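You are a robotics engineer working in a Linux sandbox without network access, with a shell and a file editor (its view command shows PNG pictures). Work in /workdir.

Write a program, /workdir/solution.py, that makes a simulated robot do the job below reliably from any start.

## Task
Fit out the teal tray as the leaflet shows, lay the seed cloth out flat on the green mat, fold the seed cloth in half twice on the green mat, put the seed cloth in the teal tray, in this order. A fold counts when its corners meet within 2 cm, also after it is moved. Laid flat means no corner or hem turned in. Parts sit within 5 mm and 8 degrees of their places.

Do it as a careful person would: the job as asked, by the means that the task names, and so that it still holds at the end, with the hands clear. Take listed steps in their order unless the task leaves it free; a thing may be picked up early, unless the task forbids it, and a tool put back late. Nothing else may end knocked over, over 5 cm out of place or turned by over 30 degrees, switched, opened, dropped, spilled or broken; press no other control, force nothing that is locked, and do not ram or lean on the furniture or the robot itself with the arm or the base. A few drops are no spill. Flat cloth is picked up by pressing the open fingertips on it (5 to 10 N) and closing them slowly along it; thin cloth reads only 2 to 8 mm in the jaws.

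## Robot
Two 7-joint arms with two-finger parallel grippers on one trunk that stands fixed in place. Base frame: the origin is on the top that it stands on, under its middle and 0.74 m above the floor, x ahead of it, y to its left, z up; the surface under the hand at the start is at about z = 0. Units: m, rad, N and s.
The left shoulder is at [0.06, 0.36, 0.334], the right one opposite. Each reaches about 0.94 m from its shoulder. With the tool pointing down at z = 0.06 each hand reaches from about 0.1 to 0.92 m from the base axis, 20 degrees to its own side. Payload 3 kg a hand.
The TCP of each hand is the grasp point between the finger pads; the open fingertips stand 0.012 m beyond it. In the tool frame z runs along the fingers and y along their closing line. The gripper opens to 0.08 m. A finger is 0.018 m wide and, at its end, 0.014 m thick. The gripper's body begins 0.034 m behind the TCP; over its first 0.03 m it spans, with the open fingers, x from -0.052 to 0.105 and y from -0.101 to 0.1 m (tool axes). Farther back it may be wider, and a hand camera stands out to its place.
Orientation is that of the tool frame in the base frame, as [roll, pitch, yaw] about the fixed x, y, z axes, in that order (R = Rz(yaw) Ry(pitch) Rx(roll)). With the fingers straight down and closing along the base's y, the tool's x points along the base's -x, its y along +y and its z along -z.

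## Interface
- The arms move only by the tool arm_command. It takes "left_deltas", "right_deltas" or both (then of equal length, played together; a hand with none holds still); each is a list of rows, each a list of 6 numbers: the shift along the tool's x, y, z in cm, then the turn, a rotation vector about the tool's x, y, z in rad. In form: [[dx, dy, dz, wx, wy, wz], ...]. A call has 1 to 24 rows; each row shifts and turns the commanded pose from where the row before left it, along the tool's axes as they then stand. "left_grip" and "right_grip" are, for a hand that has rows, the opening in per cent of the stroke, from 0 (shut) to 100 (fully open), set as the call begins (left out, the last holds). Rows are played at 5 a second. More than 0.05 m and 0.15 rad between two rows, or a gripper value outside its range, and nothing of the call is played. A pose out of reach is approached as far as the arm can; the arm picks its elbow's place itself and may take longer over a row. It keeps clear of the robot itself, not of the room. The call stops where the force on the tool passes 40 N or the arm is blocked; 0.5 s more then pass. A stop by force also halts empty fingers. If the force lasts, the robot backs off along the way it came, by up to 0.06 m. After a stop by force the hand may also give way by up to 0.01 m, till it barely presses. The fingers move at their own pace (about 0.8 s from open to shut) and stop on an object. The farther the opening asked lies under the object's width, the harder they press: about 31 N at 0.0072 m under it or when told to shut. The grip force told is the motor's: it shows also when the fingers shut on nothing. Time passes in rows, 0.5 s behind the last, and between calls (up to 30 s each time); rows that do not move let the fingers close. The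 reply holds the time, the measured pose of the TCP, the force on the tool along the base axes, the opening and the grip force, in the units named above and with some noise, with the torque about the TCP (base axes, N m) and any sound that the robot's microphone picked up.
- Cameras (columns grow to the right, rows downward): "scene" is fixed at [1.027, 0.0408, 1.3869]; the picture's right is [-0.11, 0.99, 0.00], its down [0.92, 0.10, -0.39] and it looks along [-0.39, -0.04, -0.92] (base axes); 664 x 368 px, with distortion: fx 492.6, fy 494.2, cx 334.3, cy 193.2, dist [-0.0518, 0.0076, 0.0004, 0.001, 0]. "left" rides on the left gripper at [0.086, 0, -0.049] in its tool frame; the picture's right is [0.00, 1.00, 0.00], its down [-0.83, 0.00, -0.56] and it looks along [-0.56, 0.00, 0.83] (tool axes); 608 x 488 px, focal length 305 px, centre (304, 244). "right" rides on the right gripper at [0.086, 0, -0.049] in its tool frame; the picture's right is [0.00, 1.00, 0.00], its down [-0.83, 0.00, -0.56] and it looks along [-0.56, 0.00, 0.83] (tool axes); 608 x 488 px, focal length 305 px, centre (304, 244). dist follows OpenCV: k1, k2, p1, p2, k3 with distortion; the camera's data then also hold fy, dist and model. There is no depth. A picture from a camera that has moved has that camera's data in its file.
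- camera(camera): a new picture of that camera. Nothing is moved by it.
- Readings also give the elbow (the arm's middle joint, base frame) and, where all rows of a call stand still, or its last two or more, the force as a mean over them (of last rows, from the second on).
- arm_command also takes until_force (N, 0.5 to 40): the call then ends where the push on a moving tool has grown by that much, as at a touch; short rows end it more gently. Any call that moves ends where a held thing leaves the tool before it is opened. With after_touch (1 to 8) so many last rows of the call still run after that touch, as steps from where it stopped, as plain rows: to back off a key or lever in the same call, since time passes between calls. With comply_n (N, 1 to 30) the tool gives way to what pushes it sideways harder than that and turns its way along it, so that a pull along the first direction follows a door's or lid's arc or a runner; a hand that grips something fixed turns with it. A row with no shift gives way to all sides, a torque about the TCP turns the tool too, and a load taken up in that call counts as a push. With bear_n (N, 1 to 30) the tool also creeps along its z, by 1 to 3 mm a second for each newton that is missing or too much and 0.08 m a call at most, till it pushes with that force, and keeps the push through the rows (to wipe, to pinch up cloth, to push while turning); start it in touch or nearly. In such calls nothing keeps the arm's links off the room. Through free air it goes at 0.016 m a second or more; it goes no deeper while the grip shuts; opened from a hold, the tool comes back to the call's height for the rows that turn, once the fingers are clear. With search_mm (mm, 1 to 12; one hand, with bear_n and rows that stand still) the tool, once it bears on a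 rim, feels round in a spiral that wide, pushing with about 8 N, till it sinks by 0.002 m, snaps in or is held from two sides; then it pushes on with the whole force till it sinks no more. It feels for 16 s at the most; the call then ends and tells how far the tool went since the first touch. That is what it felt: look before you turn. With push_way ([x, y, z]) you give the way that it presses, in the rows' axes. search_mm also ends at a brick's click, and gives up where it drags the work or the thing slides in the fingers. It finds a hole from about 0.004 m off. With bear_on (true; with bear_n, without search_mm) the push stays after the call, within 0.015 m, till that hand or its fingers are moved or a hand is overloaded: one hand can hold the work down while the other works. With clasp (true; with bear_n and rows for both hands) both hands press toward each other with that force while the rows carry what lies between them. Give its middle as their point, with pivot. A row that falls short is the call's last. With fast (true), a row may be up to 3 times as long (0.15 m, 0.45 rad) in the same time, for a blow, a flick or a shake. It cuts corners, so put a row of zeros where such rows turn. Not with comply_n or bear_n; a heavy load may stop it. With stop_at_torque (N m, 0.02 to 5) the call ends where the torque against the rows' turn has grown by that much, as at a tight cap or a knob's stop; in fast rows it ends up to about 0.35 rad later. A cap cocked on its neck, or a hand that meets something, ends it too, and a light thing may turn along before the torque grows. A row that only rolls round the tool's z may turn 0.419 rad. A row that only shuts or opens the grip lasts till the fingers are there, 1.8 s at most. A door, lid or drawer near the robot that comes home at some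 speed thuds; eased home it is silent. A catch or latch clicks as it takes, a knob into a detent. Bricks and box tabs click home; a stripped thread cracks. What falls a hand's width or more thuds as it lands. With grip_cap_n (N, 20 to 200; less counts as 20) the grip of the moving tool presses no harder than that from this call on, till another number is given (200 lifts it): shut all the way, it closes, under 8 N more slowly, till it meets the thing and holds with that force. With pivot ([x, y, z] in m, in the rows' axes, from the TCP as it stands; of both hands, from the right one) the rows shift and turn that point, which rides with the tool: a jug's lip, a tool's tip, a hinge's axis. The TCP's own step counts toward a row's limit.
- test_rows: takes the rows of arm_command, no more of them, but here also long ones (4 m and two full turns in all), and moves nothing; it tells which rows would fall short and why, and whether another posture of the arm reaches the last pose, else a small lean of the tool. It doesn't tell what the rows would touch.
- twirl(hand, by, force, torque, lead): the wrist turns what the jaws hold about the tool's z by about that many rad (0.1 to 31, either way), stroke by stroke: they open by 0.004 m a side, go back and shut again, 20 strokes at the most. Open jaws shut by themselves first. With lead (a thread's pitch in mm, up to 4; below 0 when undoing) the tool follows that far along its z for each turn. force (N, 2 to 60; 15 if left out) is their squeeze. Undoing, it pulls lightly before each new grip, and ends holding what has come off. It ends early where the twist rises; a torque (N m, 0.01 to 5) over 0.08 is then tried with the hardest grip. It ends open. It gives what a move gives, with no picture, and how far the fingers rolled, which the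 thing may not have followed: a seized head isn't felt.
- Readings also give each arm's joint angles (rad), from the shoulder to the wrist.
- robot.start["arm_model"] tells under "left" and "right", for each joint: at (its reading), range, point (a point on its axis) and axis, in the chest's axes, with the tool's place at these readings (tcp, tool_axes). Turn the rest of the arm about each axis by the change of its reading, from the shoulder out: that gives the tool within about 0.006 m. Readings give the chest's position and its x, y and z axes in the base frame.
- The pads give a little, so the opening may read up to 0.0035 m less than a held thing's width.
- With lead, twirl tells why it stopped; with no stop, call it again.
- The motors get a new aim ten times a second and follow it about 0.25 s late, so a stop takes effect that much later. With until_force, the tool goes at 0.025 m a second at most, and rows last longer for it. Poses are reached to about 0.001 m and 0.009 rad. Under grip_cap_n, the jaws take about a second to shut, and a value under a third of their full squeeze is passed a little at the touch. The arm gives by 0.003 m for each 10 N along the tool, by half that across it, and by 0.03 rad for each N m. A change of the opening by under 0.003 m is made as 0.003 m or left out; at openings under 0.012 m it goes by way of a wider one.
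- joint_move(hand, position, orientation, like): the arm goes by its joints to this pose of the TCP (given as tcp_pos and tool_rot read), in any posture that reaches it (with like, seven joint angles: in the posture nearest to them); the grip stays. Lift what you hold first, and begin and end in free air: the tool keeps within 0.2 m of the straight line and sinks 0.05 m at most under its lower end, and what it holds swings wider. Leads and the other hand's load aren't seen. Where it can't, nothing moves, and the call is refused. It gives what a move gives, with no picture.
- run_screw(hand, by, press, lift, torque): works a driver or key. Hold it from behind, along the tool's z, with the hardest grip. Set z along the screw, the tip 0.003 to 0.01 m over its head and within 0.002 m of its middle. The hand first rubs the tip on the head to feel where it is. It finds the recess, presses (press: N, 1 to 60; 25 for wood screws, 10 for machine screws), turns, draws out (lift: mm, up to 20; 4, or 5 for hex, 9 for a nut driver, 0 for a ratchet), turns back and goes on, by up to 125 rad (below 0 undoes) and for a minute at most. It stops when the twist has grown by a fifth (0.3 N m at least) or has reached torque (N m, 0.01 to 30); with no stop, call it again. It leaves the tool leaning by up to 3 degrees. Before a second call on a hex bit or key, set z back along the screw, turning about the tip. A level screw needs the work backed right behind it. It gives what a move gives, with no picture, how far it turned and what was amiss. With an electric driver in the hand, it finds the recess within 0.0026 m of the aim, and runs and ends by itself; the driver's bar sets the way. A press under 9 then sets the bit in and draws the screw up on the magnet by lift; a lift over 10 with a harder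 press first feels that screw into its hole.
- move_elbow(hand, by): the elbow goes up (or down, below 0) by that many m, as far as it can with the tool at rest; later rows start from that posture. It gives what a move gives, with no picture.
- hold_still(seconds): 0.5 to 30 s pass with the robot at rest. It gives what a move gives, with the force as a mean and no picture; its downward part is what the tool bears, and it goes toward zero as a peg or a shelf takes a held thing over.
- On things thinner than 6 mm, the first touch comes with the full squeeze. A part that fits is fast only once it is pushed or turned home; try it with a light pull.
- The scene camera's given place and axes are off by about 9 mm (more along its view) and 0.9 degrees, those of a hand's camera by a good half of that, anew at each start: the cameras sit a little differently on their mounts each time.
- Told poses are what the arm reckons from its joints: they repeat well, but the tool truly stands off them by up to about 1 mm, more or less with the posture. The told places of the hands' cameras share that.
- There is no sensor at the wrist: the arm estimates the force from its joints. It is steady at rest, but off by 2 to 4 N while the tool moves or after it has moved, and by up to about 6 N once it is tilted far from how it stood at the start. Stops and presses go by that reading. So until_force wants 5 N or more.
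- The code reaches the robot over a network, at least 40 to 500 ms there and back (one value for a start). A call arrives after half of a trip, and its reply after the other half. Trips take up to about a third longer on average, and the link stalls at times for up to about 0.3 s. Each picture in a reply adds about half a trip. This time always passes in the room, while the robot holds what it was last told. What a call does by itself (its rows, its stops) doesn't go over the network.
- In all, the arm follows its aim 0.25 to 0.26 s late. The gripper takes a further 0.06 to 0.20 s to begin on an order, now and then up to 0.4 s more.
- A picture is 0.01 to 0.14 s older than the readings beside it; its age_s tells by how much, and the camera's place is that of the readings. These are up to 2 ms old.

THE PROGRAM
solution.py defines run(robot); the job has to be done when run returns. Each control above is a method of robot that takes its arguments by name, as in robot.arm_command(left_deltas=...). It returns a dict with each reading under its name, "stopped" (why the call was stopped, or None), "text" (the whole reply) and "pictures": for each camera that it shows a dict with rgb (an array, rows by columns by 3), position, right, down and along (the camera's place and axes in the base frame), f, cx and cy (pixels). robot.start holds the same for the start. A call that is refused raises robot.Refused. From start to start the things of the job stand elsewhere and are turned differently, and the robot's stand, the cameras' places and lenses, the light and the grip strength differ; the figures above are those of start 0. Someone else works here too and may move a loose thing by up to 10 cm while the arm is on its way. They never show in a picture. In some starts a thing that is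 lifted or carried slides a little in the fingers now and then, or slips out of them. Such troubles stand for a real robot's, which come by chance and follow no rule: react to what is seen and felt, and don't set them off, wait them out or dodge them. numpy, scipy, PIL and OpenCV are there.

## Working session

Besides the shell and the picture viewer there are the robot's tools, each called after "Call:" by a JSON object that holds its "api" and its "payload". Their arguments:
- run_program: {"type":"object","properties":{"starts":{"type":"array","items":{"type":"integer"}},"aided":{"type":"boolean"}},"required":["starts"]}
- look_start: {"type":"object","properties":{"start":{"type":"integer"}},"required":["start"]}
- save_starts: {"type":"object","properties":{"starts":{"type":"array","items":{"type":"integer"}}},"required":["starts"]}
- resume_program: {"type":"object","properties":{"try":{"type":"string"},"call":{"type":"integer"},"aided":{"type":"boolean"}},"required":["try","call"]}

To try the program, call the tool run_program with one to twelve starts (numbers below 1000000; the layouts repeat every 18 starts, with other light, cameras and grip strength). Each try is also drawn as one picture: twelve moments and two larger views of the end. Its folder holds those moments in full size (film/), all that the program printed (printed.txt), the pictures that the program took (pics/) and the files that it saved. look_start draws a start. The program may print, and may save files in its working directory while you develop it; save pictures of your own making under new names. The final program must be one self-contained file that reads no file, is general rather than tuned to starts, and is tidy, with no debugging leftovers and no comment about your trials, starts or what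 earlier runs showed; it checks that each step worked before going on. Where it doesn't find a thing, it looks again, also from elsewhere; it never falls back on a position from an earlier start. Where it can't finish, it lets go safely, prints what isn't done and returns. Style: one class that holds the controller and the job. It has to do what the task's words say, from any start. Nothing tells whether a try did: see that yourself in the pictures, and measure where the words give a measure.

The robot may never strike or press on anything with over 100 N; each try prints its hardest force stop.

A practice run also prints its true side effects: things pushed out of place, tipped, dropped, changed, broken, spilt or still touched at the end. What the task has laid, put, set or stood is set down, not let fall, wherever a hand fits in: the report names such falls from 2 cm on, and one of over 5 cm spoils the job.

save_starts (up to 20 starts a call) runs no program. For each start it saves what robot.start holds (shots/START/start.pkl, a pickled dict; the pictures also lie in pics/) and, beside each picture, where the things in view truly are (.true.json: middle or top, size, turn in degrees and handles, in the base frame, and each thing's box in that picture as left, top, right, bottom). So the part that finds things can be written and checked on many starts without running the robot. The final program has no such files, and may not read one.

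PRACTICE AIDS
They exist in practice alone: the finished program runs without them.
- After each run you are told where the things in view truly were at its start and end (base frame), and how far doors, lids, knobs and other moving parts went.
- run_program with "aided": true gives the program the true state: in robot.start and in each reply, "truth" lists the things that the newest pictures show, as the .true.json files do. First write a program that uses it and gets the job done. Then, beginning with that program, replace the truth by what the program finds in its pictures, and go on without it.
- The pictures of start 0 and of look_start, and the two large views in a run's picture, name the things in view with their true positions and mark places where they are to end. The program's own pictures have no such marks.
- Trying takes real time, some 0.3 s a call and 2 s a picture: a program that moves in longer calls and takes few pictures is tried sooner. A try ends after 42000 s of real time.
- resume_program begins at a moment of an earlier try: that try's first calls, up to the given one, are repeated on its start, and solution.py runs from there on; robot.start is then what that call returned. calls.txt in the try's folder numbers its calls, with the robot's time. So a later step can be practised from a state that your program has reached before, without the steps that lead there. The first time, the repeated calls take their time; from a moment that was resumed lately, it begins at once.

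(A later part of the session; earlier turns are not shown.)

View /workdir/v/a.png

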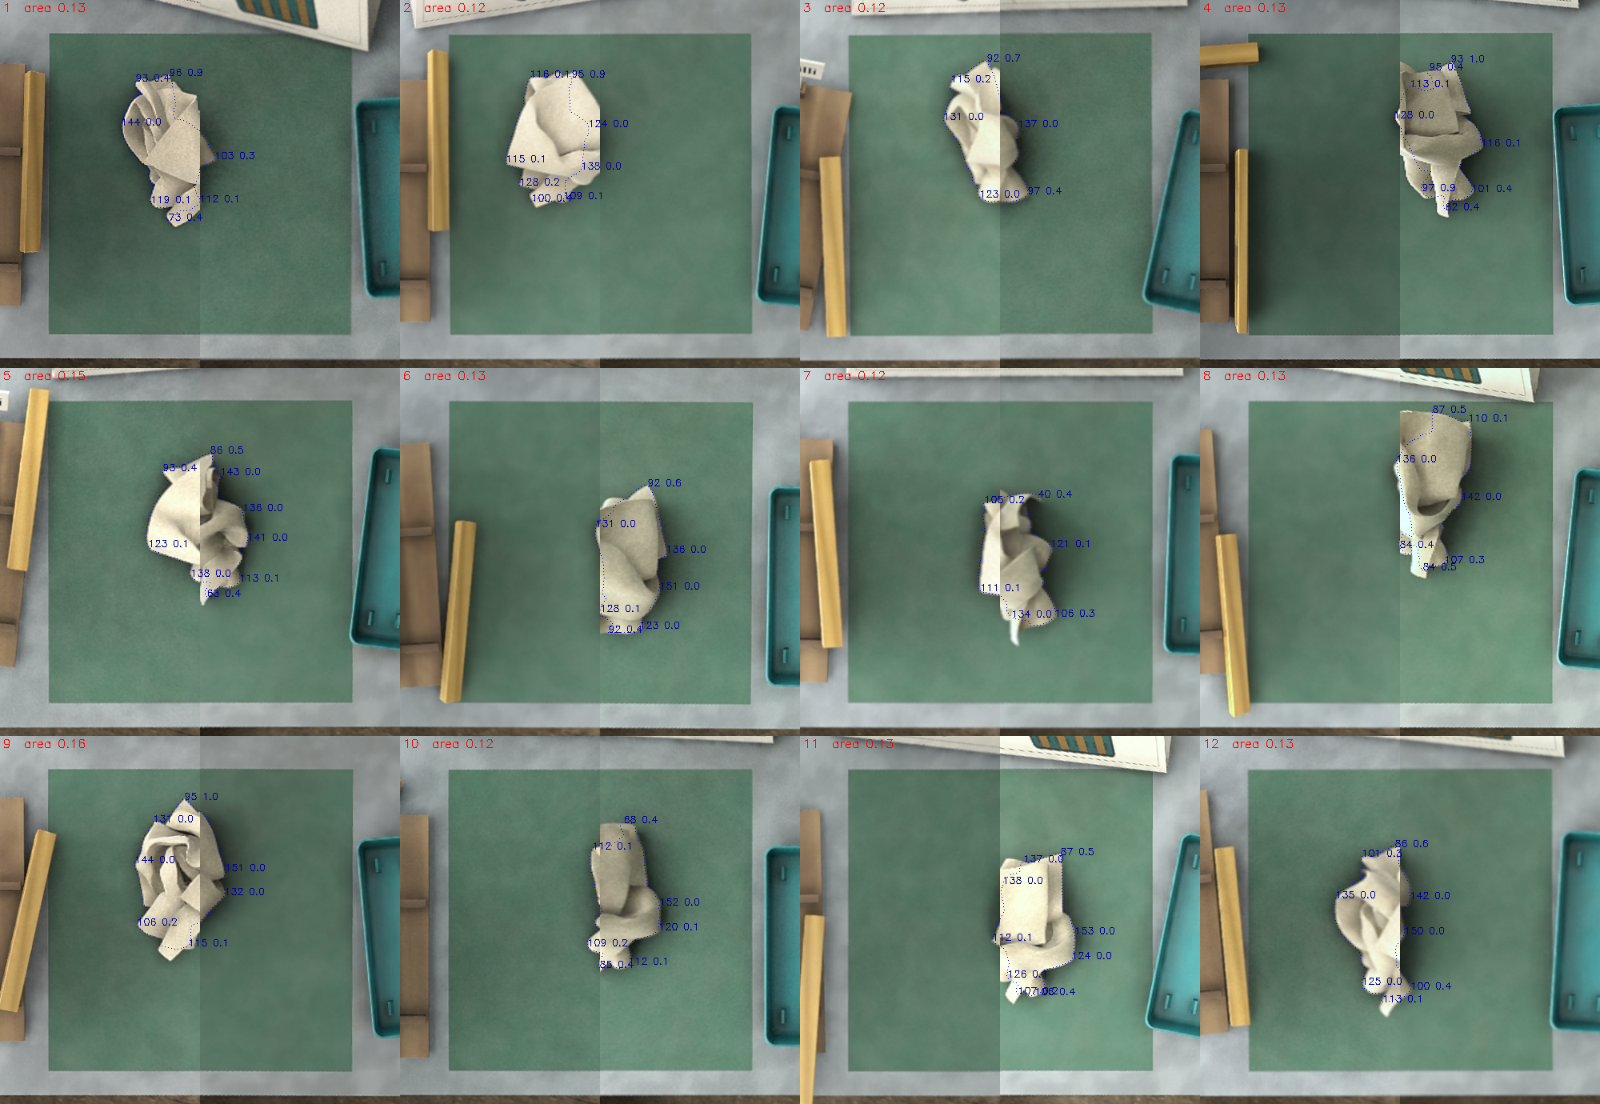

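```bash
cd /workdir && ls -la . src dev && cat dev/build.sh dev/dbg.py dev/r_flat.py dev/tools.py && cat src/a_head.py
```

```text
.:
total 72
drwxr-xr-x 10 agent agent  4096 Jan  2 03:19 .
drwxr-xr-x 22 root  root   4096 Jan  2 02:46 ..
drwxr-xr-x  2 agent agent  4096 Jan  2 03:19 __pycache__
drwxr-xr-x  2 agent agent  4096 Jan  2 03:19 dev
drwxr-xr-x  2 agent agent  4096 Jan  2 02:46 pics
drwxr-xr-x 21 agent agent  4096 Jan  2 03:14 runs
drwxr-xr-x 20 agent agent  4096 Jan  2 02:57 shots
-rw-r--r--  1 agent agent 31637 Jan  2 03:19 solution.py
drwxr-xr-x  2 agent agent  4096 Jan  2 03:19 src
drwxr-xr-x  3 agent agent  4096 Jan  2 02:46 start0
drwxr-xr-x  2 agent agent  4096 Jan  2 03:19 v

dev:
total 60
drwxr-xr-x  2 agent agent 4096 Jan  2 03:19 .
drwxr-xr-x 10 agent agent 4096 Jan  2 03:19 ..
-rw-r--r--  1 agent agent 2594 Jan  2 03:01 base.py
-rwxr-xr-x  1 agent agent  114 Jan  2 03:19 build.sh
-rw-r--r--  1 agent agent 4031 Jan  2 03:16 cal006.pkl
-rw-r--r--  1 agent agent 2631 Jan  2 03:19 dbg.py
-rw-r--r--  1 agent agent  955 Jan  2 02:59 e1.py
-rw-r--r--  1 agent agent  946 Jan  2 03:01 e2.py
-rw-r--r--  1 agent agent 1034 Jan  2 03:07 e3.py
-rw-r--r--  1 agent agent 1535 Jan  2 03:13 e4.py
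-rw-r--r--  1 agent agent  604 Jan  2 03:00 mont.py
-rw-r--r--  1 agent agent   87 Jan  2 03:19 r_flat.py
-rw-r--r--  1 agent agent  901 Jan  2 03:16 t_cal.py
-rw-r--r--  1 agent agent 1002 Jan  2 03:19 t_cl.py
-rw-r--r--  1 agent agent 1350 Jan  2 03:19 tools.py

src:
total 44
drwxr-xr-x  2 agent agent 4096 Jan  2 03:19 .
drwxr-xr-x 10 agent agent 4096 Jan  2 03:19 ..
-rw-r--r--  1 agent agent 2930 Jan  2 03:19 a_head.py
-rw-r--r--  1 agent agent 7734 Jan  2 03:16 b_vision.py
-rw-r--r--  1 agent agent 4511 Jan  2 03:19 d_cloth_vision.py
-rw-r--r--  1 agent agent 6429 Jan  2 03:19 e_class.py
-rw-r--r--  1 agent agent 7315 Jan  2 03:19 g_cloth.py
#!/bin/bash
cd /workdir; cat src/*.py dev/dbg.py dev/$1.py > solution.py; python3 -m py_compile solution.py; date

import pickle, time
_T0 = time.time()
_N = [0]
def LOG(tag, job, hands=HANDS):
    s = job.state
    print('%6.1f %-9s' % (s['time'], tag), *['%s %s F%s w%.1f g%.0f |' % (h[0], np.round(np.array(s[h + '_tcp_pos']) * 1000).astype(int), np.round(job.force(h)).astype(int), job.width(h) * 1000, s[h + '_grasp_force']) for h in hands], (s['stopped'] or '')[:110], 'rt%d' % (time.time() - _T0), file=open('log.txt', 'a'))
def NOTE(*a):
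    print(*a, file=open('log.txt', 'a'))
_look = SproutingTrayJob.look
def look(self, hand):
    cam = self.robot.camera
    class R:
        def camera(_, camera):
            r = cam(camera=camera); self._truth = r.get('truth'); return r
    robot, self.robot = self.robot, R()
    try: v = _look(self, hand)
    finally: self.robot = robot
    self._views = getattr(self, '_views', [])[-3:] + [v]
    return v
SproutingTrayJob.look = look
def TRUE(job, name='seed cloth'):
    return [t for t in (getattr(job, '_truth', None) or []) if t['name'] == name]
def SHOW(job, edge, poses={}, text=''):
    _N[0] += 1
    lo = job.mat[:2] - [0.23, 0.25]
    grid = table_grid(lo, job.mat[:2] + [0.23, 0.25], 0.001)
    a, b = [sample(v.rgb, project(v, at(grid, 0.002))) for v in job._views[-2:]]
    im = np.clip(np.where(grid[..., 1:] > job.mat[1], a, b), 0, 255).astype(np.uint8)
    px = lambda p: (int(round((p[1] - lo[1]) * 1000)), int(round((p[0] - lo[0]) * 1000)))
    if edge is not None:
        for p in edge[::2]: cv2.circle(im, px(p), 0, (0, 0, 255), -1)
        for t in cloth_tips(edge):
            cv2.putText(im, '%d %.1f' % (t.angle, t.corner), px(t.point), 0, 0.4, (0, 0, 160), 1)
        text += ' area %.2f' % (area_of(edge) / CLOTH ** 2)
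    for h, p in poses.items():
        d = tool_axes(p)[:2, 1] * 0.022
        cv2.line(im, px(p[:2] - d), px(p[:2] + d), (255, 0, 0) if h == 'left' else (255, 0, 255), 2)
        cv2.line(im, px(p[:2]), px(p[:2] + tool_axes(p)[:2, 0] * 0.05), (255, 0, 0) if h == 'left' else (255, 0, 255), 1)
    tr = TRUE(job)
    for t in tr:
        for k, c in enumerate(t['own_corners']): cv2.circle(im, px(c), 4, (255, 120, 0), 2)
        text += ' open %.2f' % t['lies_open']
        NOTE('   corners', np.round(np.array(t['own_corners']) * 1000).astype(int).tolist(), t['lies_open'], t['top_z'])
    cv2.putText(im, '%d %s' % (_N[0], text), (3, 14), 0, 0.5, (255, 0, 0), 1)
    cv2.imwrite('show_%02d.png' % _N[0], im[..., ::-1])
    pickle.dump(dict(edge=edge, truth=tr, mat=job.mat, leaflet=job.leaflet, gains=job.gains, mounts=job.mounts, tray=job.tray, poses=poses, aim=job.aim), open('show_%02d.pkl' % _N[0], 'wb'))
    NOTE('show', _N[0], text)

def run(robot):
    job = SproutingTrayJob(robot)
    job.survey()
    job.lay_flat()
import json, cv2, numpy as np, glob, pickle
def load(path):
    path = path.replace('.png', '')
    d = json.load(open(path + '.json'))
    d = {k: np.array(v) if isinstance(v, list) else v for k, v in d.items()}
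    d['rgb'] = cv2.imread(path + '.png')[..., ::-1].copy()
    return d
def truth(i):
    out = []; seen = set()
    for c in ['scene', 'right', 'left']:
        for t in json.load(open(f'/workdir/shots/{i%18}/pics/000_{c}.true.json'))['things']:
            t.pop('box', None); k = json.dumps(t)
            if k not in seen: seen.add(k); out.append(t)
    return out
def mat_y(i):
    return {0:.005,1:.005,2:.055,3:.005,4:.055,5:-.095,6:.005,7:-.095,8:.005,9:.005,10:.055,11:.055,12:-.095,13:.005,14:.005,15:.005,16:.005,17:.055}[i%18]
def tile(ims, cols):
    H=max(i.shape[0] for i in ims);W=max(i.shape[1] for i in ims)
    rows=(len(ims)+cols-1)//cols
    M=np.zeros((rows*H,cols*W,3),np.uint8)
    for k,i in enumerate(ims):
        if i.ndim==2: i=np.dstack([i]*3)
        M[k//cols*H:k//cols*H+i.shape[0],k%cols*W:k%cols*W+i.shape[1]]=i
    return M
def save(name, rgb): cv2.imwrite(name, np.ascontiguousarray(rgb[..., ::-1]) if rgb.ndim==3 else rgb)
def pics(run, cam=''):
    return sorted((f for f in glob.glob(f'/workdir/runs/{run}/pics/*{cam}.png') if '/000_' not in f), key=lambda f: int(f.split('/')[-1].split('_')[0]))
"""Fit out the sprouting tray, lay the seed cloth flat, fold it twice and put it in the tray."""
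from itertools import combinations, product
from types import SimpleNamespace

import cv2
import numpy as np
from scipy.optimize import least_squares
from scipy.spatial.transform import Rotation

HANDS = ("left", "right")
SIDE = {"left": 1.0, "right": -1.0}
UP = np.array([0.0, 0.0, 1.0])

# The hand, in its tool frame (m).
TIP = 0.012
STROKE = 0.08
CAMERA_MOUNT = np.array([0.086, 0.0, -0.049])
FLIP = np.diag([-1.0, 1.0, -1.0])
HAND_BOXES = (((-0.034, -0.101, -0.12), (0.034, 0.101, -0.034)),
              ((-0.052, -0.025, -0.12), (0.105, 0.025, -0.034)))
REACH = 0.79

# The things of the job (m).
CLOTH = 0.30

# The mat's colour as log(G/R), log(G/B); every picture is balanced to it.
MAT_CHROMA = np.array([0.27, 0.16])


# ---------------------------------------------------------------- geometry

def unit(v):
    v = np.asarray(v, float)
    return v / np.maximum(np.linalg.norm(v, axis=-1, keepdims=True), 1e-12)


def wrap(angle, period=2 * np.pi):
    return (angle + period / 2) % period - period / 2


def heading(v):
    return float(np.arctan2(v[1], v[0]))


def way(angle):
    return np.array([np.cos(angle), np.sin(angle)])


def cross(a, b):
    return a[..., 0] * b[..., 1] - a[..., 1] * b[..., 0]


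def at(xy, z):
    xy = np.asarray(xy, float)[..., :2]
    return np.concatenate([xy, np.broadcast_to(z, xy.shape[:-1])[..., None]], -1)


def turned(yaw, pitch=0.0, roll=0.0):
    return Rotation.from_euler("xyz", [roll, pitch, yaw]).as_matrix()


def pose(xy, z, yaw, pitch=0.0, roll=0.0):
    """A hand's pose: fingers down, the camera behind them as seen along yaw.

    Pitch swings the fingertips ahead and roll swings them to the left. Yaw is not wrapped.
    """
    return np.array([xy[0], xy[1], z, yaw, pitch, roll], float)


def tool_axes(p):
    return turned(p[3], -p[4], p[5]) @ FLIP


def raised(p, by):
    return p + [0, 0, by, 0, 0, 0]


def camera_pose(xy, z, yaw, pitch=0.0, roll=0.0):
    """The pose that puts a hand's camera at a point."""
    p = pose(xy, z, yaw, pitch, roll)
    p[:3] -= tool_axes(p) @ CAMERA_MOUNT
    return p


def outline(corners, spacing, inset=0.0):
    """Points along a level polygon (anticlockwise), with their tangents and outward normals."""
    points, tangents = [], []
    for a, b in zip(corners, np.roll(corners, -1, 0)):
        length = np.linalg.norm(b - a)
        steps = np.linspace(inset, length - inset, spacing)[:, None]
        points.append(a + steps * unit(b - a))
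        tangents.append(np.tile(unit(b - a), (spacing, 1)))
    tangents = np.vstack(tangents)
    return np.vstack(points), tangents, np.cross(tangents, UP)


def rectangle(centre, yaw, length, width, z=0.0):
    signs = np.array([[-1, -1], [1, -1], [1, 1], [-1, 1]])
    return at(np.asarray(centre)[:2] + (signs * [length / 2, width / 2]) @ turned(yaw)[:2, :2].T, z)
```

```bash
cd /workdir && cat src/b_vision.py src/d_cloth_vision.py
```

```text
# ---------------------------------------------------------------- pictures

def make_view(picture, hand):
    """A pinhole view: the picture, and its camera's place and axes as the robot tells them."""
    rgb = np.asarray(picture["rgb"], np.float32)
    f, cx, cy = picture["f"], picture["cx"], picture["cy"]
    if picture.get("dist") is not None:
        lens = np.array([[f, 0, cx], [0, picture.get("fy", f), cy], [0, 0, 1.0]])
        ideal = np.array([[f, 0, cx], [0, f, cy], [0, 0, 1.0]])
        rgb = cv2.undistort(rgb, lens, np.asarray(picture["dist"], float), None, ideal)
    axes = Rotation.from_matrix(np.column_stack([picture[k] for k in ("right", "down", "along")]))
    return SimpleNamespace(hand=hand, rgb=rgb, place=np.asarray(picture["position"], float),
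                           axes=axes.as_matrix(), f=f, centre=np.array([cx, cy], float))


def remounted(view, offset):
    """The view with its camera shifted and turned in its own axes."""
    return SimpleNamespace(**{**vars(view), "place": view.place + view.axes @ offset[:3],
                              "axes": view.axes @ Rotation.from_rotvec(offset[3:]).as_matrix()})


def project(view, points):
    local = (np.asarray(points, float) - view.place) @ view.axes
    return view.centre + view.f * local[..., :2] / np.maximum(local[..., 2:], 1e-4)


def on_plane(view, pixels, z=0.0):
    """Where the rays of some pixels meet a level plane."""
    rays = at((np.asarray(pixels, float) - view.centre) / view.f, 1.0) @ view.axes.T
    return view.place + rays * (z - view.place[2]) / np.minimum(rays[..., 2:], -1e-3)


def sample(image, pixels, fill=0.0):
    pixels = np.clip(pixels, -1e4, 1e4).astype(np.float32)
    return cv2.remap(image, pixels[..., 0], pixels[..., 1], cv2.INTER_LINEAR,
                     borderMode=cv2.BORDER_CONSTANT, borderValue=(fill,) * 4)


def chroma(rgb, blur=1.0):
    """log(G/R) and log(G/B): colour without brightness."""
    logs = np.log(cv2.GaussianBlur(rgb, (0, 0), blur) + 4.0)
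    return logs[..., 1] - logs[..., 0], logs[..., 1] - logs[..., 2]


def mat_mask(rgb):
    red, blue = chroma(rgb, 1.5)
    return (red > 0.1) & (red + blue > 0.25) & (red - blue < 0.46)


def finger_mask(view):
    """The part of a hand's picture where its own open fingers can be."""
    v, u = np.indices(view.rgb.shape[:2])
    across, below = np.abs(u - view.centre[0]) / view.f, (v - view.centre[1]) / view.f
    return (across > 0.27) & (below > np.maximum(0.22, 0.22 + 0.75 * (across - 0.65)))


def table_grid(low, high, pitch):
    """The places of the cells of a map of the table."""
    axes = [np.arange(a, b, pitch) for a, b in zip(low, high)]
    return np.stack(np.meshgrid(*axes, indexing="ij"), -1)


def contour_of(mask, grid):
    """The outline of a map's largest patch, in metres, or None."""
    found = cv2.findContours(mask.astype(np.uint8), cv2.RETR_EXTERNAL, cv2.CHAIN_APPROX_NONE)[0]
    if not found:
        return None
    cells = max(found, key=cv2.contourArea)[:, 0]
    return grid[cells[:, 1], cells[:, 0]]


def area_of(polygon):
    return 0.5 * float(cross(polygon, np.roll(polygon, -1, 0)).sum())


def find_edges(view, image, points, tangents, outward, reach, least):
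    """Look across a model's edges for the steepest outward fall of an image (NaN is unseen).

    Returns the pixels found, the edges' normals in the picture and which points found one.
    """
    pixels = project(view, points)
    along = unit(project(view, points + 1e-3 * tangents) - pixels)
    normals = along[:, ::-1] * [1, -1]
    normals *= np.sign(((project(view, points + 1e-3 * outward) - pixels) * normals).sum(1))[:, None]
    steps = np.arange(-reach - 2, reach + 2.01, 0.5)
    line = pixels[:, None] + steps[:, None] * normals[:, None]
    profile = np.mean([sample(image, line + k * along[:, None], np.nan) for k in (-2, -1, 0, 1, 2)], 0)
    seen = np.isfinite(profile).all(1)
    profile = cv2.GaussianBlur(np.nan_to_num(profile), (7, 1), 1.2, borderType=cv2.BORDER_REPLICATE)
    fall = profile[:, :-6] - profile[:, 6:]
    best = fall[:, 1:-1].argmax(1) + 1
    before, peak, after = (fall[np.arange(len(best)), best + k] for k in (-1, 0, 1))
    shift = np.clip(0.5 * (before - after) / np.minimum(before - 2 * peak + after, -1e-9), -1, 1)
    found = seen & (peak > least) & (peak >= np.maximum(before, after))
    return pixels + (steps[best + 3] + 0.5 * shift)[:, None] * normals, normals, found


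def fit_edges(model, guess, images, reaches, least, slack):
    """Fit a model's edges to pictures.

    model(params) lists (view, points, tangents, outward) for each image; slack is how far each
    parameter may well be from the guess. Returns the parameters and the share of edge that fits.
    """
    guess, slack = np.array(guess, float), np.array(slack, float)
    params, share = guess, 0.0
    for reach in reaches:
        hits = [find_edges(view, image, *edges, reach, least)
                for (view, *edges), image in zip(model(params), images)]

        def misses(trial):
            return np.concatenate([((project(view, points) - pixels) * normals).sum(1)[found]
                                   for (view, points, *_), (pixels, normals, found) in zip(model(trial), hits)])

        params = least_squares(lambda trial: np.append(misses(trial), (trial - guess) / slack), params,
                               x_scale=slack, loss="cauchy", f_scale=max(0.5, reach / 4), max_nfev=25).x
        share = np.sum(np.abs(misses(params)) < 1.2) / sum(len(found) for *_, found in hits)
    return params, share


def hide_fingers(view, image):
    return np.where(finger_mask(view), np.nan, image).astype(np.float32)


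# ---------------------------------------------------------------- the mat and the cameras' mounts

def locate_mat(views):
    """The mat's middle, turn and size, roughly, or None."""
    grid = table_grid((0.15, -0.6), (0.9, 0.6), 0.003)
    green = np.any([sample(mat_mask(v.rgb).astype(np.float32), project(v, at(grid, 0.0))) > 0.5 for v in views], 0)
    edge = contour_of(cv2.morphologyEx(green.astype(np.uint8), cv2.MORPH_OPEN, np.ones((7, 7))), grid)
    if edge is None or abs(area_of(edge)) < 0.06:
        return None
    centre, size, degrees = cv2.minAreaRect(edge.astype(np.float32))
    return np.array([*centre, wrap(np.radians(degrees), np.pi / 2), np.mean(size)])


def calibrate(views, mat):
    """Find the mat and how each hand's camera truly sits, from views of the mat's edges."""
    gains = {}
    for hand in HANDS:
        green = np.vstack([v.rgb[mat_mask(v.rgb)] for v in views if v.hand == hand])
        logs = np.log(np.median(green, 0) + 4.0)
        red, blue = logs[1] - logs[[0, 2]] - MAT_CHROMA
        gains[hand] = np.exp([red, 0.0, blue]).astype(np.float32)
    images = []
    for view in views:
        rgb = view.rgb * gains[view.hand]
        red, blue = chroma(rgb)
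        greenness = (rgb[..., 1] - 0.5 * (rgb[..., 0] + rgb[..., 2])) / np.median(rgb[mat_mask(rgb)][:, 1])
        other = cv2.dilate(((red > 0.5) | (red < -0.13)).astype(np.uint8), np.ones((3, 3))) > 0
        images.append(hide_fingers(view, np.where(other, np.nan, greenness)))

    def model(params):
        edges = outline(rectangle(params[12:14], params[14], params[15], params[16]), 40, 0.01)
        mounts = dict(zip(HANDS, params[:12].reshape(2, 6)))
        return [(remounted(view, mounts[view.hand]), *edges) for view in views]

    params, share = fit_edges(model, [0.0] * 12 + [*mat, mat[3]], images, (16, 8, 3, 2), 0.05,
                              ([0.006] * 3 + [0.012] * 3) * 2 + [0.05] * 5)
    mounts = dict(zip(HANDS, params[:12].reshape(2, 6)))
    return gains, mounts, np.append(params[12:15], params[15:].mean()), share


# ---------------------------------------------------------------- the cloth

def pale_mask(rgb):
    """Cream cloth and paper, as against the grey table, the mat, wood and the tray."""
    red, blue = chroma(rgb, 1.0)
    bright = cv2.GaussianBlur(rgb, (0, 0), 1.0).min(-1) > 232
    return (bright | ((blue - red > 0.07) & (blue - red < 0.34))) & (red < 0.08)


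def locate_leaflet(views, mat):
    """The leaflet's foot as a point, its outward normal and its half length, or None."""
    grid = table_grid(mat[:2] + [-0.36, -0.33], mat[:2] + [-0.06, 0.33], 0.003)
    maps = np.array([sample(hide_fingers(v, pale_mask(v.rgb)), project(v, at(grid, 0.0)), np.nan) for v in views])
    paper = (np.nan_to_num(maps, nan=1.0).min(0) > 0.5) & np.isfinite(maps).any(0)
    paper = cv2.morphologyEx(paper.astype(np.uint8), cv2.MORPH_OPEN, np.ones((2, 5))) > 0
    bare = np.isfinite(maps).any(0) & ~paper
    points = grid[:-4][paper[:-4] & bare[1:-3] & bare[2:-2] & bare[4:]]
    best = None
    for angle in np.radians(np.arange(-35, 35.1, 0.5)):
        depth = points @ way(angle)
        levels = np.arange(0.1, 0.6, 0.002)
        votes = (np.abs(depth[:, None] - levels) < 0.003).sum(0)
        if best is None or votes.max() > best[0]:
            best = votes.max(), angle, levels[votes.argmax()] + 0.002
    if best[0] < 25:
        return None
    return SimpleNamespace(normal=way(best[1]), depth=best[2])


def cloth_outline(views, mat, leaflet):
    """The outline of the cloth on the table, anticlockwise in 2 mm steps, or None."""
    grid = table_grid(mat[:2] - [0.26, 0.32], mat[:2] + [0.22, 0.32], 0.001)
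    on_mat = np.abs((grid - mat[:2]) @ turned(mat[2])[:2, :2]).max(-1) < mat[3] / 2 - 0.003
    maps = []
    for view in views:
        pixels = project(view, at(grid, 0.002))
        smooth = cv2.GaussianBlur(view.rgb, (0, 0), 0.7)
        redness = hide_fingers(view, (smooth[..., 0] + 4) / (smooth[..., 1] + 4))
        over_mat = np.clip((sample(redness, pixels, np.nan) - 0.80) / 0.24, 0, 1)
        over_table = sample(hide_fingers(view, pale_mask(view.rgb)), pixels, np.nan)
        maps.append(np.where(on_mat, over_mat, over_table))
    maps = np.array(maps)
    cloth = (np.nan_to_num(maps, nan=1.0).min(0) > 0.5) & np.isfinite(maps).any(0)
    if leaflet is not None:
        cloth &= grid @ leaflet.normal > leaflet.depth + 0.004
    cloth = cv2.morphologyEx(cloth.astype(np.uint8), cv2.MORPH_CLOSE, np.ones((3, 3)))
    cloth = cv2.morphologyEx(cloth, cv2.MORPH_OPEN, np.ones((4, 4)), anchor=(1, 1))
    count, labels = cv2.connectedComponents(cloth)
    if count < 2:
        return None
    edge = contour_of(labels == 1 + np.bincount(labels[on_mat], minlength=count)[1:].argmax(), grid)
    if abs(area_of(edge)) < 0.004:
        return None
    edge = edge if area_of(edge) > 0 else edge[::-1]
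    edge = np.mean([np.roll(edge, k, 0) for k in (-1, 0, 1)], 0)
    run = np.append(0, np.cumsum(np.linalg.norm(np.roll(edge, -1, 0) - edge, axis=1)))
    steps = np.linspace(0, run[-1], round(run[-1] / 0.002), endpoint=False)
    return np.column_stack([np.interp(steps, run, np.append(edge[:, k], edge[0, k])) for k in (0, 1)])


def inner_angles(edge, span):
    ahead, behind = np.roll(edge, -span, 0) - edge, np.roll(edge, span, 0) - edge
    return np.degrees(np.arctan2(cross(ahead, behind), (ahead * behind).sum(1)) % (2 * np.pi))


def cloth_tips(edge):
    """The outline's pointed places, each with how much it looks like a free corner of the cloth."""
    fine, coarse = inner_angles(edge, 8), inner_angles(edge, 17)
    mean = 0.6 * fine + 0.4 * coarse
    lowest = np.min([np.roll(mean, k) for k in range(-9, 10)], 0)
    tips = []
    for k in np.flatnonzero((mean <= lowest) & (mean < 155)):
        inward = unit(unit(edge[(k + 14) % len(edge)] - edge[k]) + unit(edge[k - 14] - edge[k]))
        square = np.exp(-((fine[k] - 96) / 16) ** 2 - ((coarse[k] - 92) / 13) ** 2)
        sharp = 0.45 / (1 + np.exp((min(fine[k], coarse[k]) - 100) / 8))
        tips.append(SimpleNamespace(index=k, point=edge[k], inward=inward, angle=mean[k],
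                                    corner=max(square, sharp, 0.03)))
    return tips


def hem_between(edge, a, b):
    """How far the outline strays from the straight line between two of its tips."""
    if (b.index - a.index) % len(edge) > len(edge) / 2:
        a, b = b, a
    part = np.roll(edge, -a.index, 0)[:(b.index - a.index) % len(edge) + 1]
    return np.abs(cross(unit(b.point - a.point), part - a.point)).max()
```

```bash
cd /workdir && cat src/e_class.py src/g_cloth.py
```

```text
# ---------------------------------------------------------------- room for the hands

def hand_points(p):
    """Points on the hand's body and camera at a pose."""
    local = [np.array(list(product(*(np.linspace(a, b, n) for a, b, n in zip(low, high, counts)))))
             for (low, high), counts in zip(HAND_BOXES, ((3, 9, 3), (7, 3, 3)))]
    return p[:3] + np.vstack(local) @ tool_axes(p).T


def shoulder(hand):
    return np.array([0.06, 0.36 * SIDE[hand]])


def in_reach(hand, p, margin=0.3):
    """Whether the wrist gets to a pose, and the last joint is in range there."""
    arm = p[:2] - 0.3 * tool_axes(p)[:2, 2] - shoulder(hand)
    twist = SIDE[hand] * (p[3] - heading(arm))
    return 0.27 < np.linalg.norm(arm) < REACH and -3.64 + margin < twist < 2.07 - margin


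def gap_between(left, right):
    """Roughly the least room between the two hands and forearms."""
    hands, arms = [], []
    for hand, p in zip(HANDS, (left, right)):
        hands.append(hand_points(p))
        wrist = p[:3] - 0.31 * tool_axes(p)[:, 2]
        back = shoulder(hand) - wrist[:2]
        rise = np.interp(np.linalg.norm(back), (0.35, 0.6, 0.8), (1.3, 0.6, 0.15))
        forearm = [wrist + at(unit(back) * d, rise * max(d - 0.09, 0.0)) for d in np.linspace(0, 0.33, 12)]
        arms.append(np.vstack([np.linspace(p[:3] - 0.13 * tool_axes(p)[:, 2], wrist, 7), forearm]))

    def least(a, b):
        return np.linalg.norm(a[:, None] - b, axis=-1).min()

    return min(least(*hands) - 0.005, least(*arms) - 0.115,
               least(hands[0], arms[1]) - 0.06, least(hands[1], arms[0]) - 0.06)


class Trouble(Exception):
    """A step of the job did not work."""


class SproutingTrayJob:
    """The controller and the job."""

    def __init__(self, robot):
        self.robot = robot
        self.state = robot.start
        self.aim = {hand: np.zeros(6) for hand in HANDS}
        self.aim = {hand: self.measured(hand) for hand in HANDS}
        self.gains = {hand: np.ones(3, np.float32) for hand in HANDS}
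        self.mounts = {hand: np.zeros(6) for hand in HANDS}
        self.mat = self.leaflet = self.tray = None

    # ------------------------------------------------------------ motion

    def measured(self, hand):
        axes = Rotation.from_euler("xyz", self.state[hand + "_tool_rot"]).as_matrix()
        roll, pitch, yaw = Rotation.from_matrix(axes @ FLIP).as_euler("xyz")
        p = self.state[hand + "_tcp_pos"]
        return pose(p, p[2], self.aim[hand][3] + wrap(yaw - self.aim[hand][3]), -pitch, roll)

    def width(self, hand):
        return self.state[hand + "_gripper_width"]

    def force(self, hand):
        return np.array(self.state.get(hand + "_mean force", self.state[hand + "_force"]))

    def move(self, paths, step=0.045, opening=None, rest=0, **options):
        """Move hands together through their poses; returns why they were stopped, if they were."""
        paths = {hand: np.vstack([self.aim[hand], path]) for hand, path in paths.items()}
        poses = {hand: [path[0]] for hand, path in paths.items()}
        for leg in range(1, len(next(iter(paths.values())))):
            spans = [path[leg] - path[leg - 1] for path in paths.values()]
            count = max(max(np.linalg.norm(s[:3]) / step, np.hypot(s[3], np.hypot(s[4], s[5])) / 0.125) for s in spans)
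            for hand, path in paths.items():
                poses[hand] += list(np.linspace(path[leg - 1], path[leg], max(1, int(np.ceil(count))) + 1)[1:])
        rows = {hand: [self.row(a, b) for a, b in zip(line, line[1:])] + [[0.0] * 6] * rest
                for hand, line in poses.items()}
        if opening is not None:
            options.update({hand + "_grip": float(np.clip(100 * opening / STROKE, 0, 100)) for hand in paths})
        for first in range(0, len(next(iter(rows.values()))), 24):
            self.state = self.robot.arm_command(**{hand + "_deltas": line[first:first + 24]
                                                   for hand, line in rows.items()}, **options)
            for hand, line in poses.items():
                self.aim[hand] = line[min(first + 24, len(line) - 1)]
                reached = self.measured(hand)
                if self.state["stopped"] or "bear_n" in options or np.linalg.norm((reached - self.aim[hand])[:3]) > 0.008:
                    self.aim[hand] = reached
            if self.state["stopped"]:
                break
        return self.state["stopped"]

    @staticmethod
    def row(start, end):
        axes = tool_axes(start)
        turn = Rotation.from_matrix(axes.T @ tool_axes(end)).as_rotvec()
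        return [float(v) for v in (*(100 * (end - start)[:3] @ axes), *turn)]

    def stay(self, hands, rows=1, **options):
        return self.move({hand: self.aim[hand] for hand in hands}, rest=rows - 1, **options)

    def look(self, hand):
        view = make_view(self.robot.camera(camera=hand)["pictures"][hand], hand)
        view.rgb = np.where(view.rgb.min(-1, keepdims=True) > 250, view.rgb, view.rgb * self.gains[hand])
        return remounted(view, self.mounts[hand])

    def room_at(self, p):
        """The least room between a hand's body and the things that stand high enough to be hit."""
        points = hand_points(p)
        room = points[:, 1].min() - (self.mat[1] - 0.65)
        if self.leaflet is not None:
            ahead = points[:, :2] @ self.leaflet.normal - self.leaflet.depth + 0.48 * points[:, 2]
            beside = np.abs(points[:, 1] - self.mat[1]) - 0.28
            room = min(room, np.max([0.9 * ahead, beside, points[:, 2] - 0.27], 0).min())
        return room

    # ------------------------------------------------------------ finding the way about

    def survey(self):
        """Find the mat, and calibrate both cameras on its edges."""
        self.move({hand: camera_pose((0.44, 0.24 * SIDE[hand]), 0.40, 0.0, -0.3) for hand in HANDS}, opening=STROKE)
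        views = [self.look(hand) for hand in HANDS]
        mat = locate_mat(views)
        if mat is None:
            raise Trouble("the green mat was not found")
        for ahead, aside, z, yaw in ((0.0, 0.26, 0.27, 1.57), (0.15, 0.2, 0.32, 2.6)):
            self.move({hand: camera_pose(mat[:2] + [ahead, aside * SIDE[hand]], z, -yaw * SIDE[hand], -0.1)
                       for hand in HANDS})
            views += [self.look(hand) for hand in HANDS]
        self.gains, self.mounts, self.mat, share = calibrate(views, mat)

    # ------------------------------------------------------------ the cloth

    def watch_poses(self):
        return {hand: camera_pose(self.mat[:2] + [0.0, 0.2 * SIDE[hand]], 0.41, -SIDE[hand] * np.pi / 2, -0.05)
                for hand in HANDS}

    def see_cloth(self):
        self.move(self.watch_poses(), opening=STROKE)
        views = [self.look(hand) for hand in HANDS]
        self.leaflet = locate_leaflet(views, self.mat) or self.leaflet
        edge = cloth_outline(views, self.mat, self.leaflet)
        if edge is None:
            raise Trouble("the cloth was not found")
        return edge

    def pinch_poses(self, hand, tip):
        """The poses in which a hand can pinch a tip of the cloth, each with a cost."""
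        point = tip.point + 0.02 * tip.inward
        options = []
        for eighth in range(-12, 13):
            p = pose(point, TIP + 0.002, heading(tip.inward) + eighth * np.pi / 4)
            if in_reach(hand, p) and self.room_at(p) > 0.008:
                options.append(((0.0, 0.3, 0.5, 0.4, 0.15, 0.4, 0.5, 0.3)[eighth % 8], p))
        return options

    def plan_pair(self, a, b):
        """The cheapest way for both hands to pinch two tips, as (cost, poses), or None."""
        plans = []
        for on_left, on_right in ((a, b), (b, a)):
            swing = wrap(np.pi / 2 - heading(on_left.point - on_right.point))
            if abs(swing) > 2.2:
                continue
            for (cost_l, left), (cost_r, right) in product(self.pinch_poses("left", on_left),
                                                           self.pinch_poses("right", on_right)):
                gap = gap_between(left, right)
                twist = sum(max(0.0, abs(p[3] + swing + SIDE[hand] * np.pi / 2) - 1.2)
                            for hand, p in zip(HANDS, (left, right)))
                if gap > 0.01:
                    plans.append((cost_l + cost_r + twist + 0.1 * abs(swing) + 10 * max(0.0, 0.05 - gap),
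                                  {"left": left, "right": right}))
        return min(plans, key=lambda plan: plan[0], default=None)

    def pinch(self, poses, opening=0.045):
        """Press the open fingertips on the cloth and close them; returns the hands that hold some."""
        self.move({hand: [raised(p, 0.16), raised(p, 0.006)] for hand, p in poses.items()}, opening=opening)
        self.move(poses)
        self.stay(poses, 3, bear_n=7)
        self.stay(poses, 1, opening=0.0, bear_n=7)
        LOG('pinch', self)
        self.move({hand: raised(self.aim[hand], 0.04) for hand in poses}, opening=0.0)
        LOG('lifted', self)
        return [hand for hand in poses if self.width(hand) > 0.0008]

    def let_go(self, hands):
        self.stay(hands, 1, opening=0.045)
        self.move({hand: raised(self.aim[hand], 0.09) for hand in hands})

    def drag_out(self, hand):
        """Let the cloth hang from one hand, and trail it across the mat."""
        side, mat = SIDE[hand], self.mat[:2]
        other = "right" if hand == "left" else "left"
        yaw = -side * 2.3
        self.move({other: pose(mat + [0.0, -0.36 * side], 0.3, side * np.pi / 2),
                   hand: pose(mat + [-0.05, 0.0], 0.3, yaw)})
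        self.move({hand: [pose(mat + [-0.13, -0.10 * side], 0.45, yaw), pose(mat + [0.02, 0.02 * side], 0.27, yaw),
                          pose(mat + [0.11, 0.10 * side], 0.12, yaw), pose(mat + [0.16, 0.14 * side], 0.02, yaw)]})
        self.let_go([hand])

    def spread_out(self):
        """Let the cloth hang taut between both hands, and trail it across the mat."""
        left, right = self.aim["left"], self.aim["right"]
        middle, span = (left[:2] + right[:2]) / 2, np.linalg.norm(left[:2] - right[:2])
        start = heading(left - right)
        swing = wrap(np.pi / 2 - start)
        yaws = {hand: -SIDE[hand] * np.pi / 2 + np.clip(self.aim[hand][3] + swing + SIDE[hand] * np.pi / 2, -1.2, 1.2)
                for hand in HANDS}
        top = self.mat[:2] + [-0.13, 0.0]
        self.move({hand: [pose(middle + k * (top - middle) + SIDE[hand] * span / 2 * way(start + k * swing),
                               0.05 + 0.31 * k ** 0.6, self.aim[hand][3] + k * (yaws[hand] - self.aim[hand][3]))
                          for k in (0.05, 0.25, 0.5, 0.75, 1.0)] for hand in HANDS})
        LOG('up', self)
        self.move({hand: pose(top + [0.0, SIDE[hand] * 0.215], 0.36, yaws[hand]) for hand in HANDS},
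                  step=0.01, until_force=6)
        LOG('stretched', self)
        span = self.aim["left"][1] - self.aim["right"][1] - 0.008
        self.move({hand: [pose(self.mat[:2] + [ahead, SIDE[hand] * span / 2], z, yaws[hand])
                          for ahead, z in ((-0.16, 0.34), (-0.07, 0.27), (0.04, 0.16), (0.12, 0.05), (0.15, 0.02))]
                   for hand in HANDS}, step=0.035)
        LOG('laid', self)
        self.let_go(HANDS)
        return span

    def choose_pair(self, edge, held):
        tips = cloth_tips(edge)
        plans = []
        for a, b in combinations(tips, 2):
            span = np.linalg.norm(a.point - b.point)
            if not 0.15 < span < 0.37:
                continue
            straight = hem_between(edge, a, b) < 0.012
            adjacent = np.exp(-((span - CLOTH) / 0.025) ** 2)
            score = (max(a.corner, b.corner) * (1 + 0.4 * straight) + 2 * a.corner * b.corner * adjacent
                     + 0.6 * adjacent * straight + min(span, 0.27) * 2
                     + sum(0.002 * (150 - max(t.angle, 90)) for t in (a, b))
                     - sum(0.25 for t in (a, b) for p in held if np.linalg.norm(t.point - p) < 0.06))
            plans.append((score, a, b))
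        best = None
        for score, a, b in sorted(plans, key=lambda plan: -plan[0])[:6]:
            plan = self.plan_pair(a, b)
            if plan and (best is None or score - 0.3 * plan[0] > best[0]):
                best = score - 0.3 * plan[0], plan[1]

    def lay_flat(self):
        held = []
        for attempt in range(5):
            edge = self.see_cloth()
            area = area_of(edge) / CLOTH ** 2
            poses = self.choose_pair(edge, held) if area > 0.25 else None
            if poses is None:
                tips = cloth_tips(edge)
                middle = edge.mean(0)
                options = [(cost - 10 * np.linalg.norm(t.point - middle) - 5 * t.point[0] + 0.01 * t.angle
                            + 0.1 * abs(p[3] + SIDE[hand] * 2.3) - SIDE[hand] * -self.mat[1], hand, p)
                           for t in tips for hand in HANDS for cost, p in self.pinch_poses(hand, t)]
                _, hand, p = min(options, key=lambda o: o[0])
                poses = {hand: p}
            SHOW(self, edge, poses)
            if area > 0.97 and attempt > 0:
                break
            if len(poses) == 1:
                other = "right" if "left" in poses else "left"
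                self.move({other: pose(self.mat[:2] + [0.0, 0.36 * SIDE[other]], 0.3, -SIDE[other] * np.pi / 2)})
            holding = self.pinch(poses)
            if len(holding) == 2:
                self.spread_out()
            elif holding:
                self.drag_out(holding[0])
            held = [self.aim[hand][:2] for hand in holding]
        else:
            SHOW(self, self.see_cloth(), {})
```

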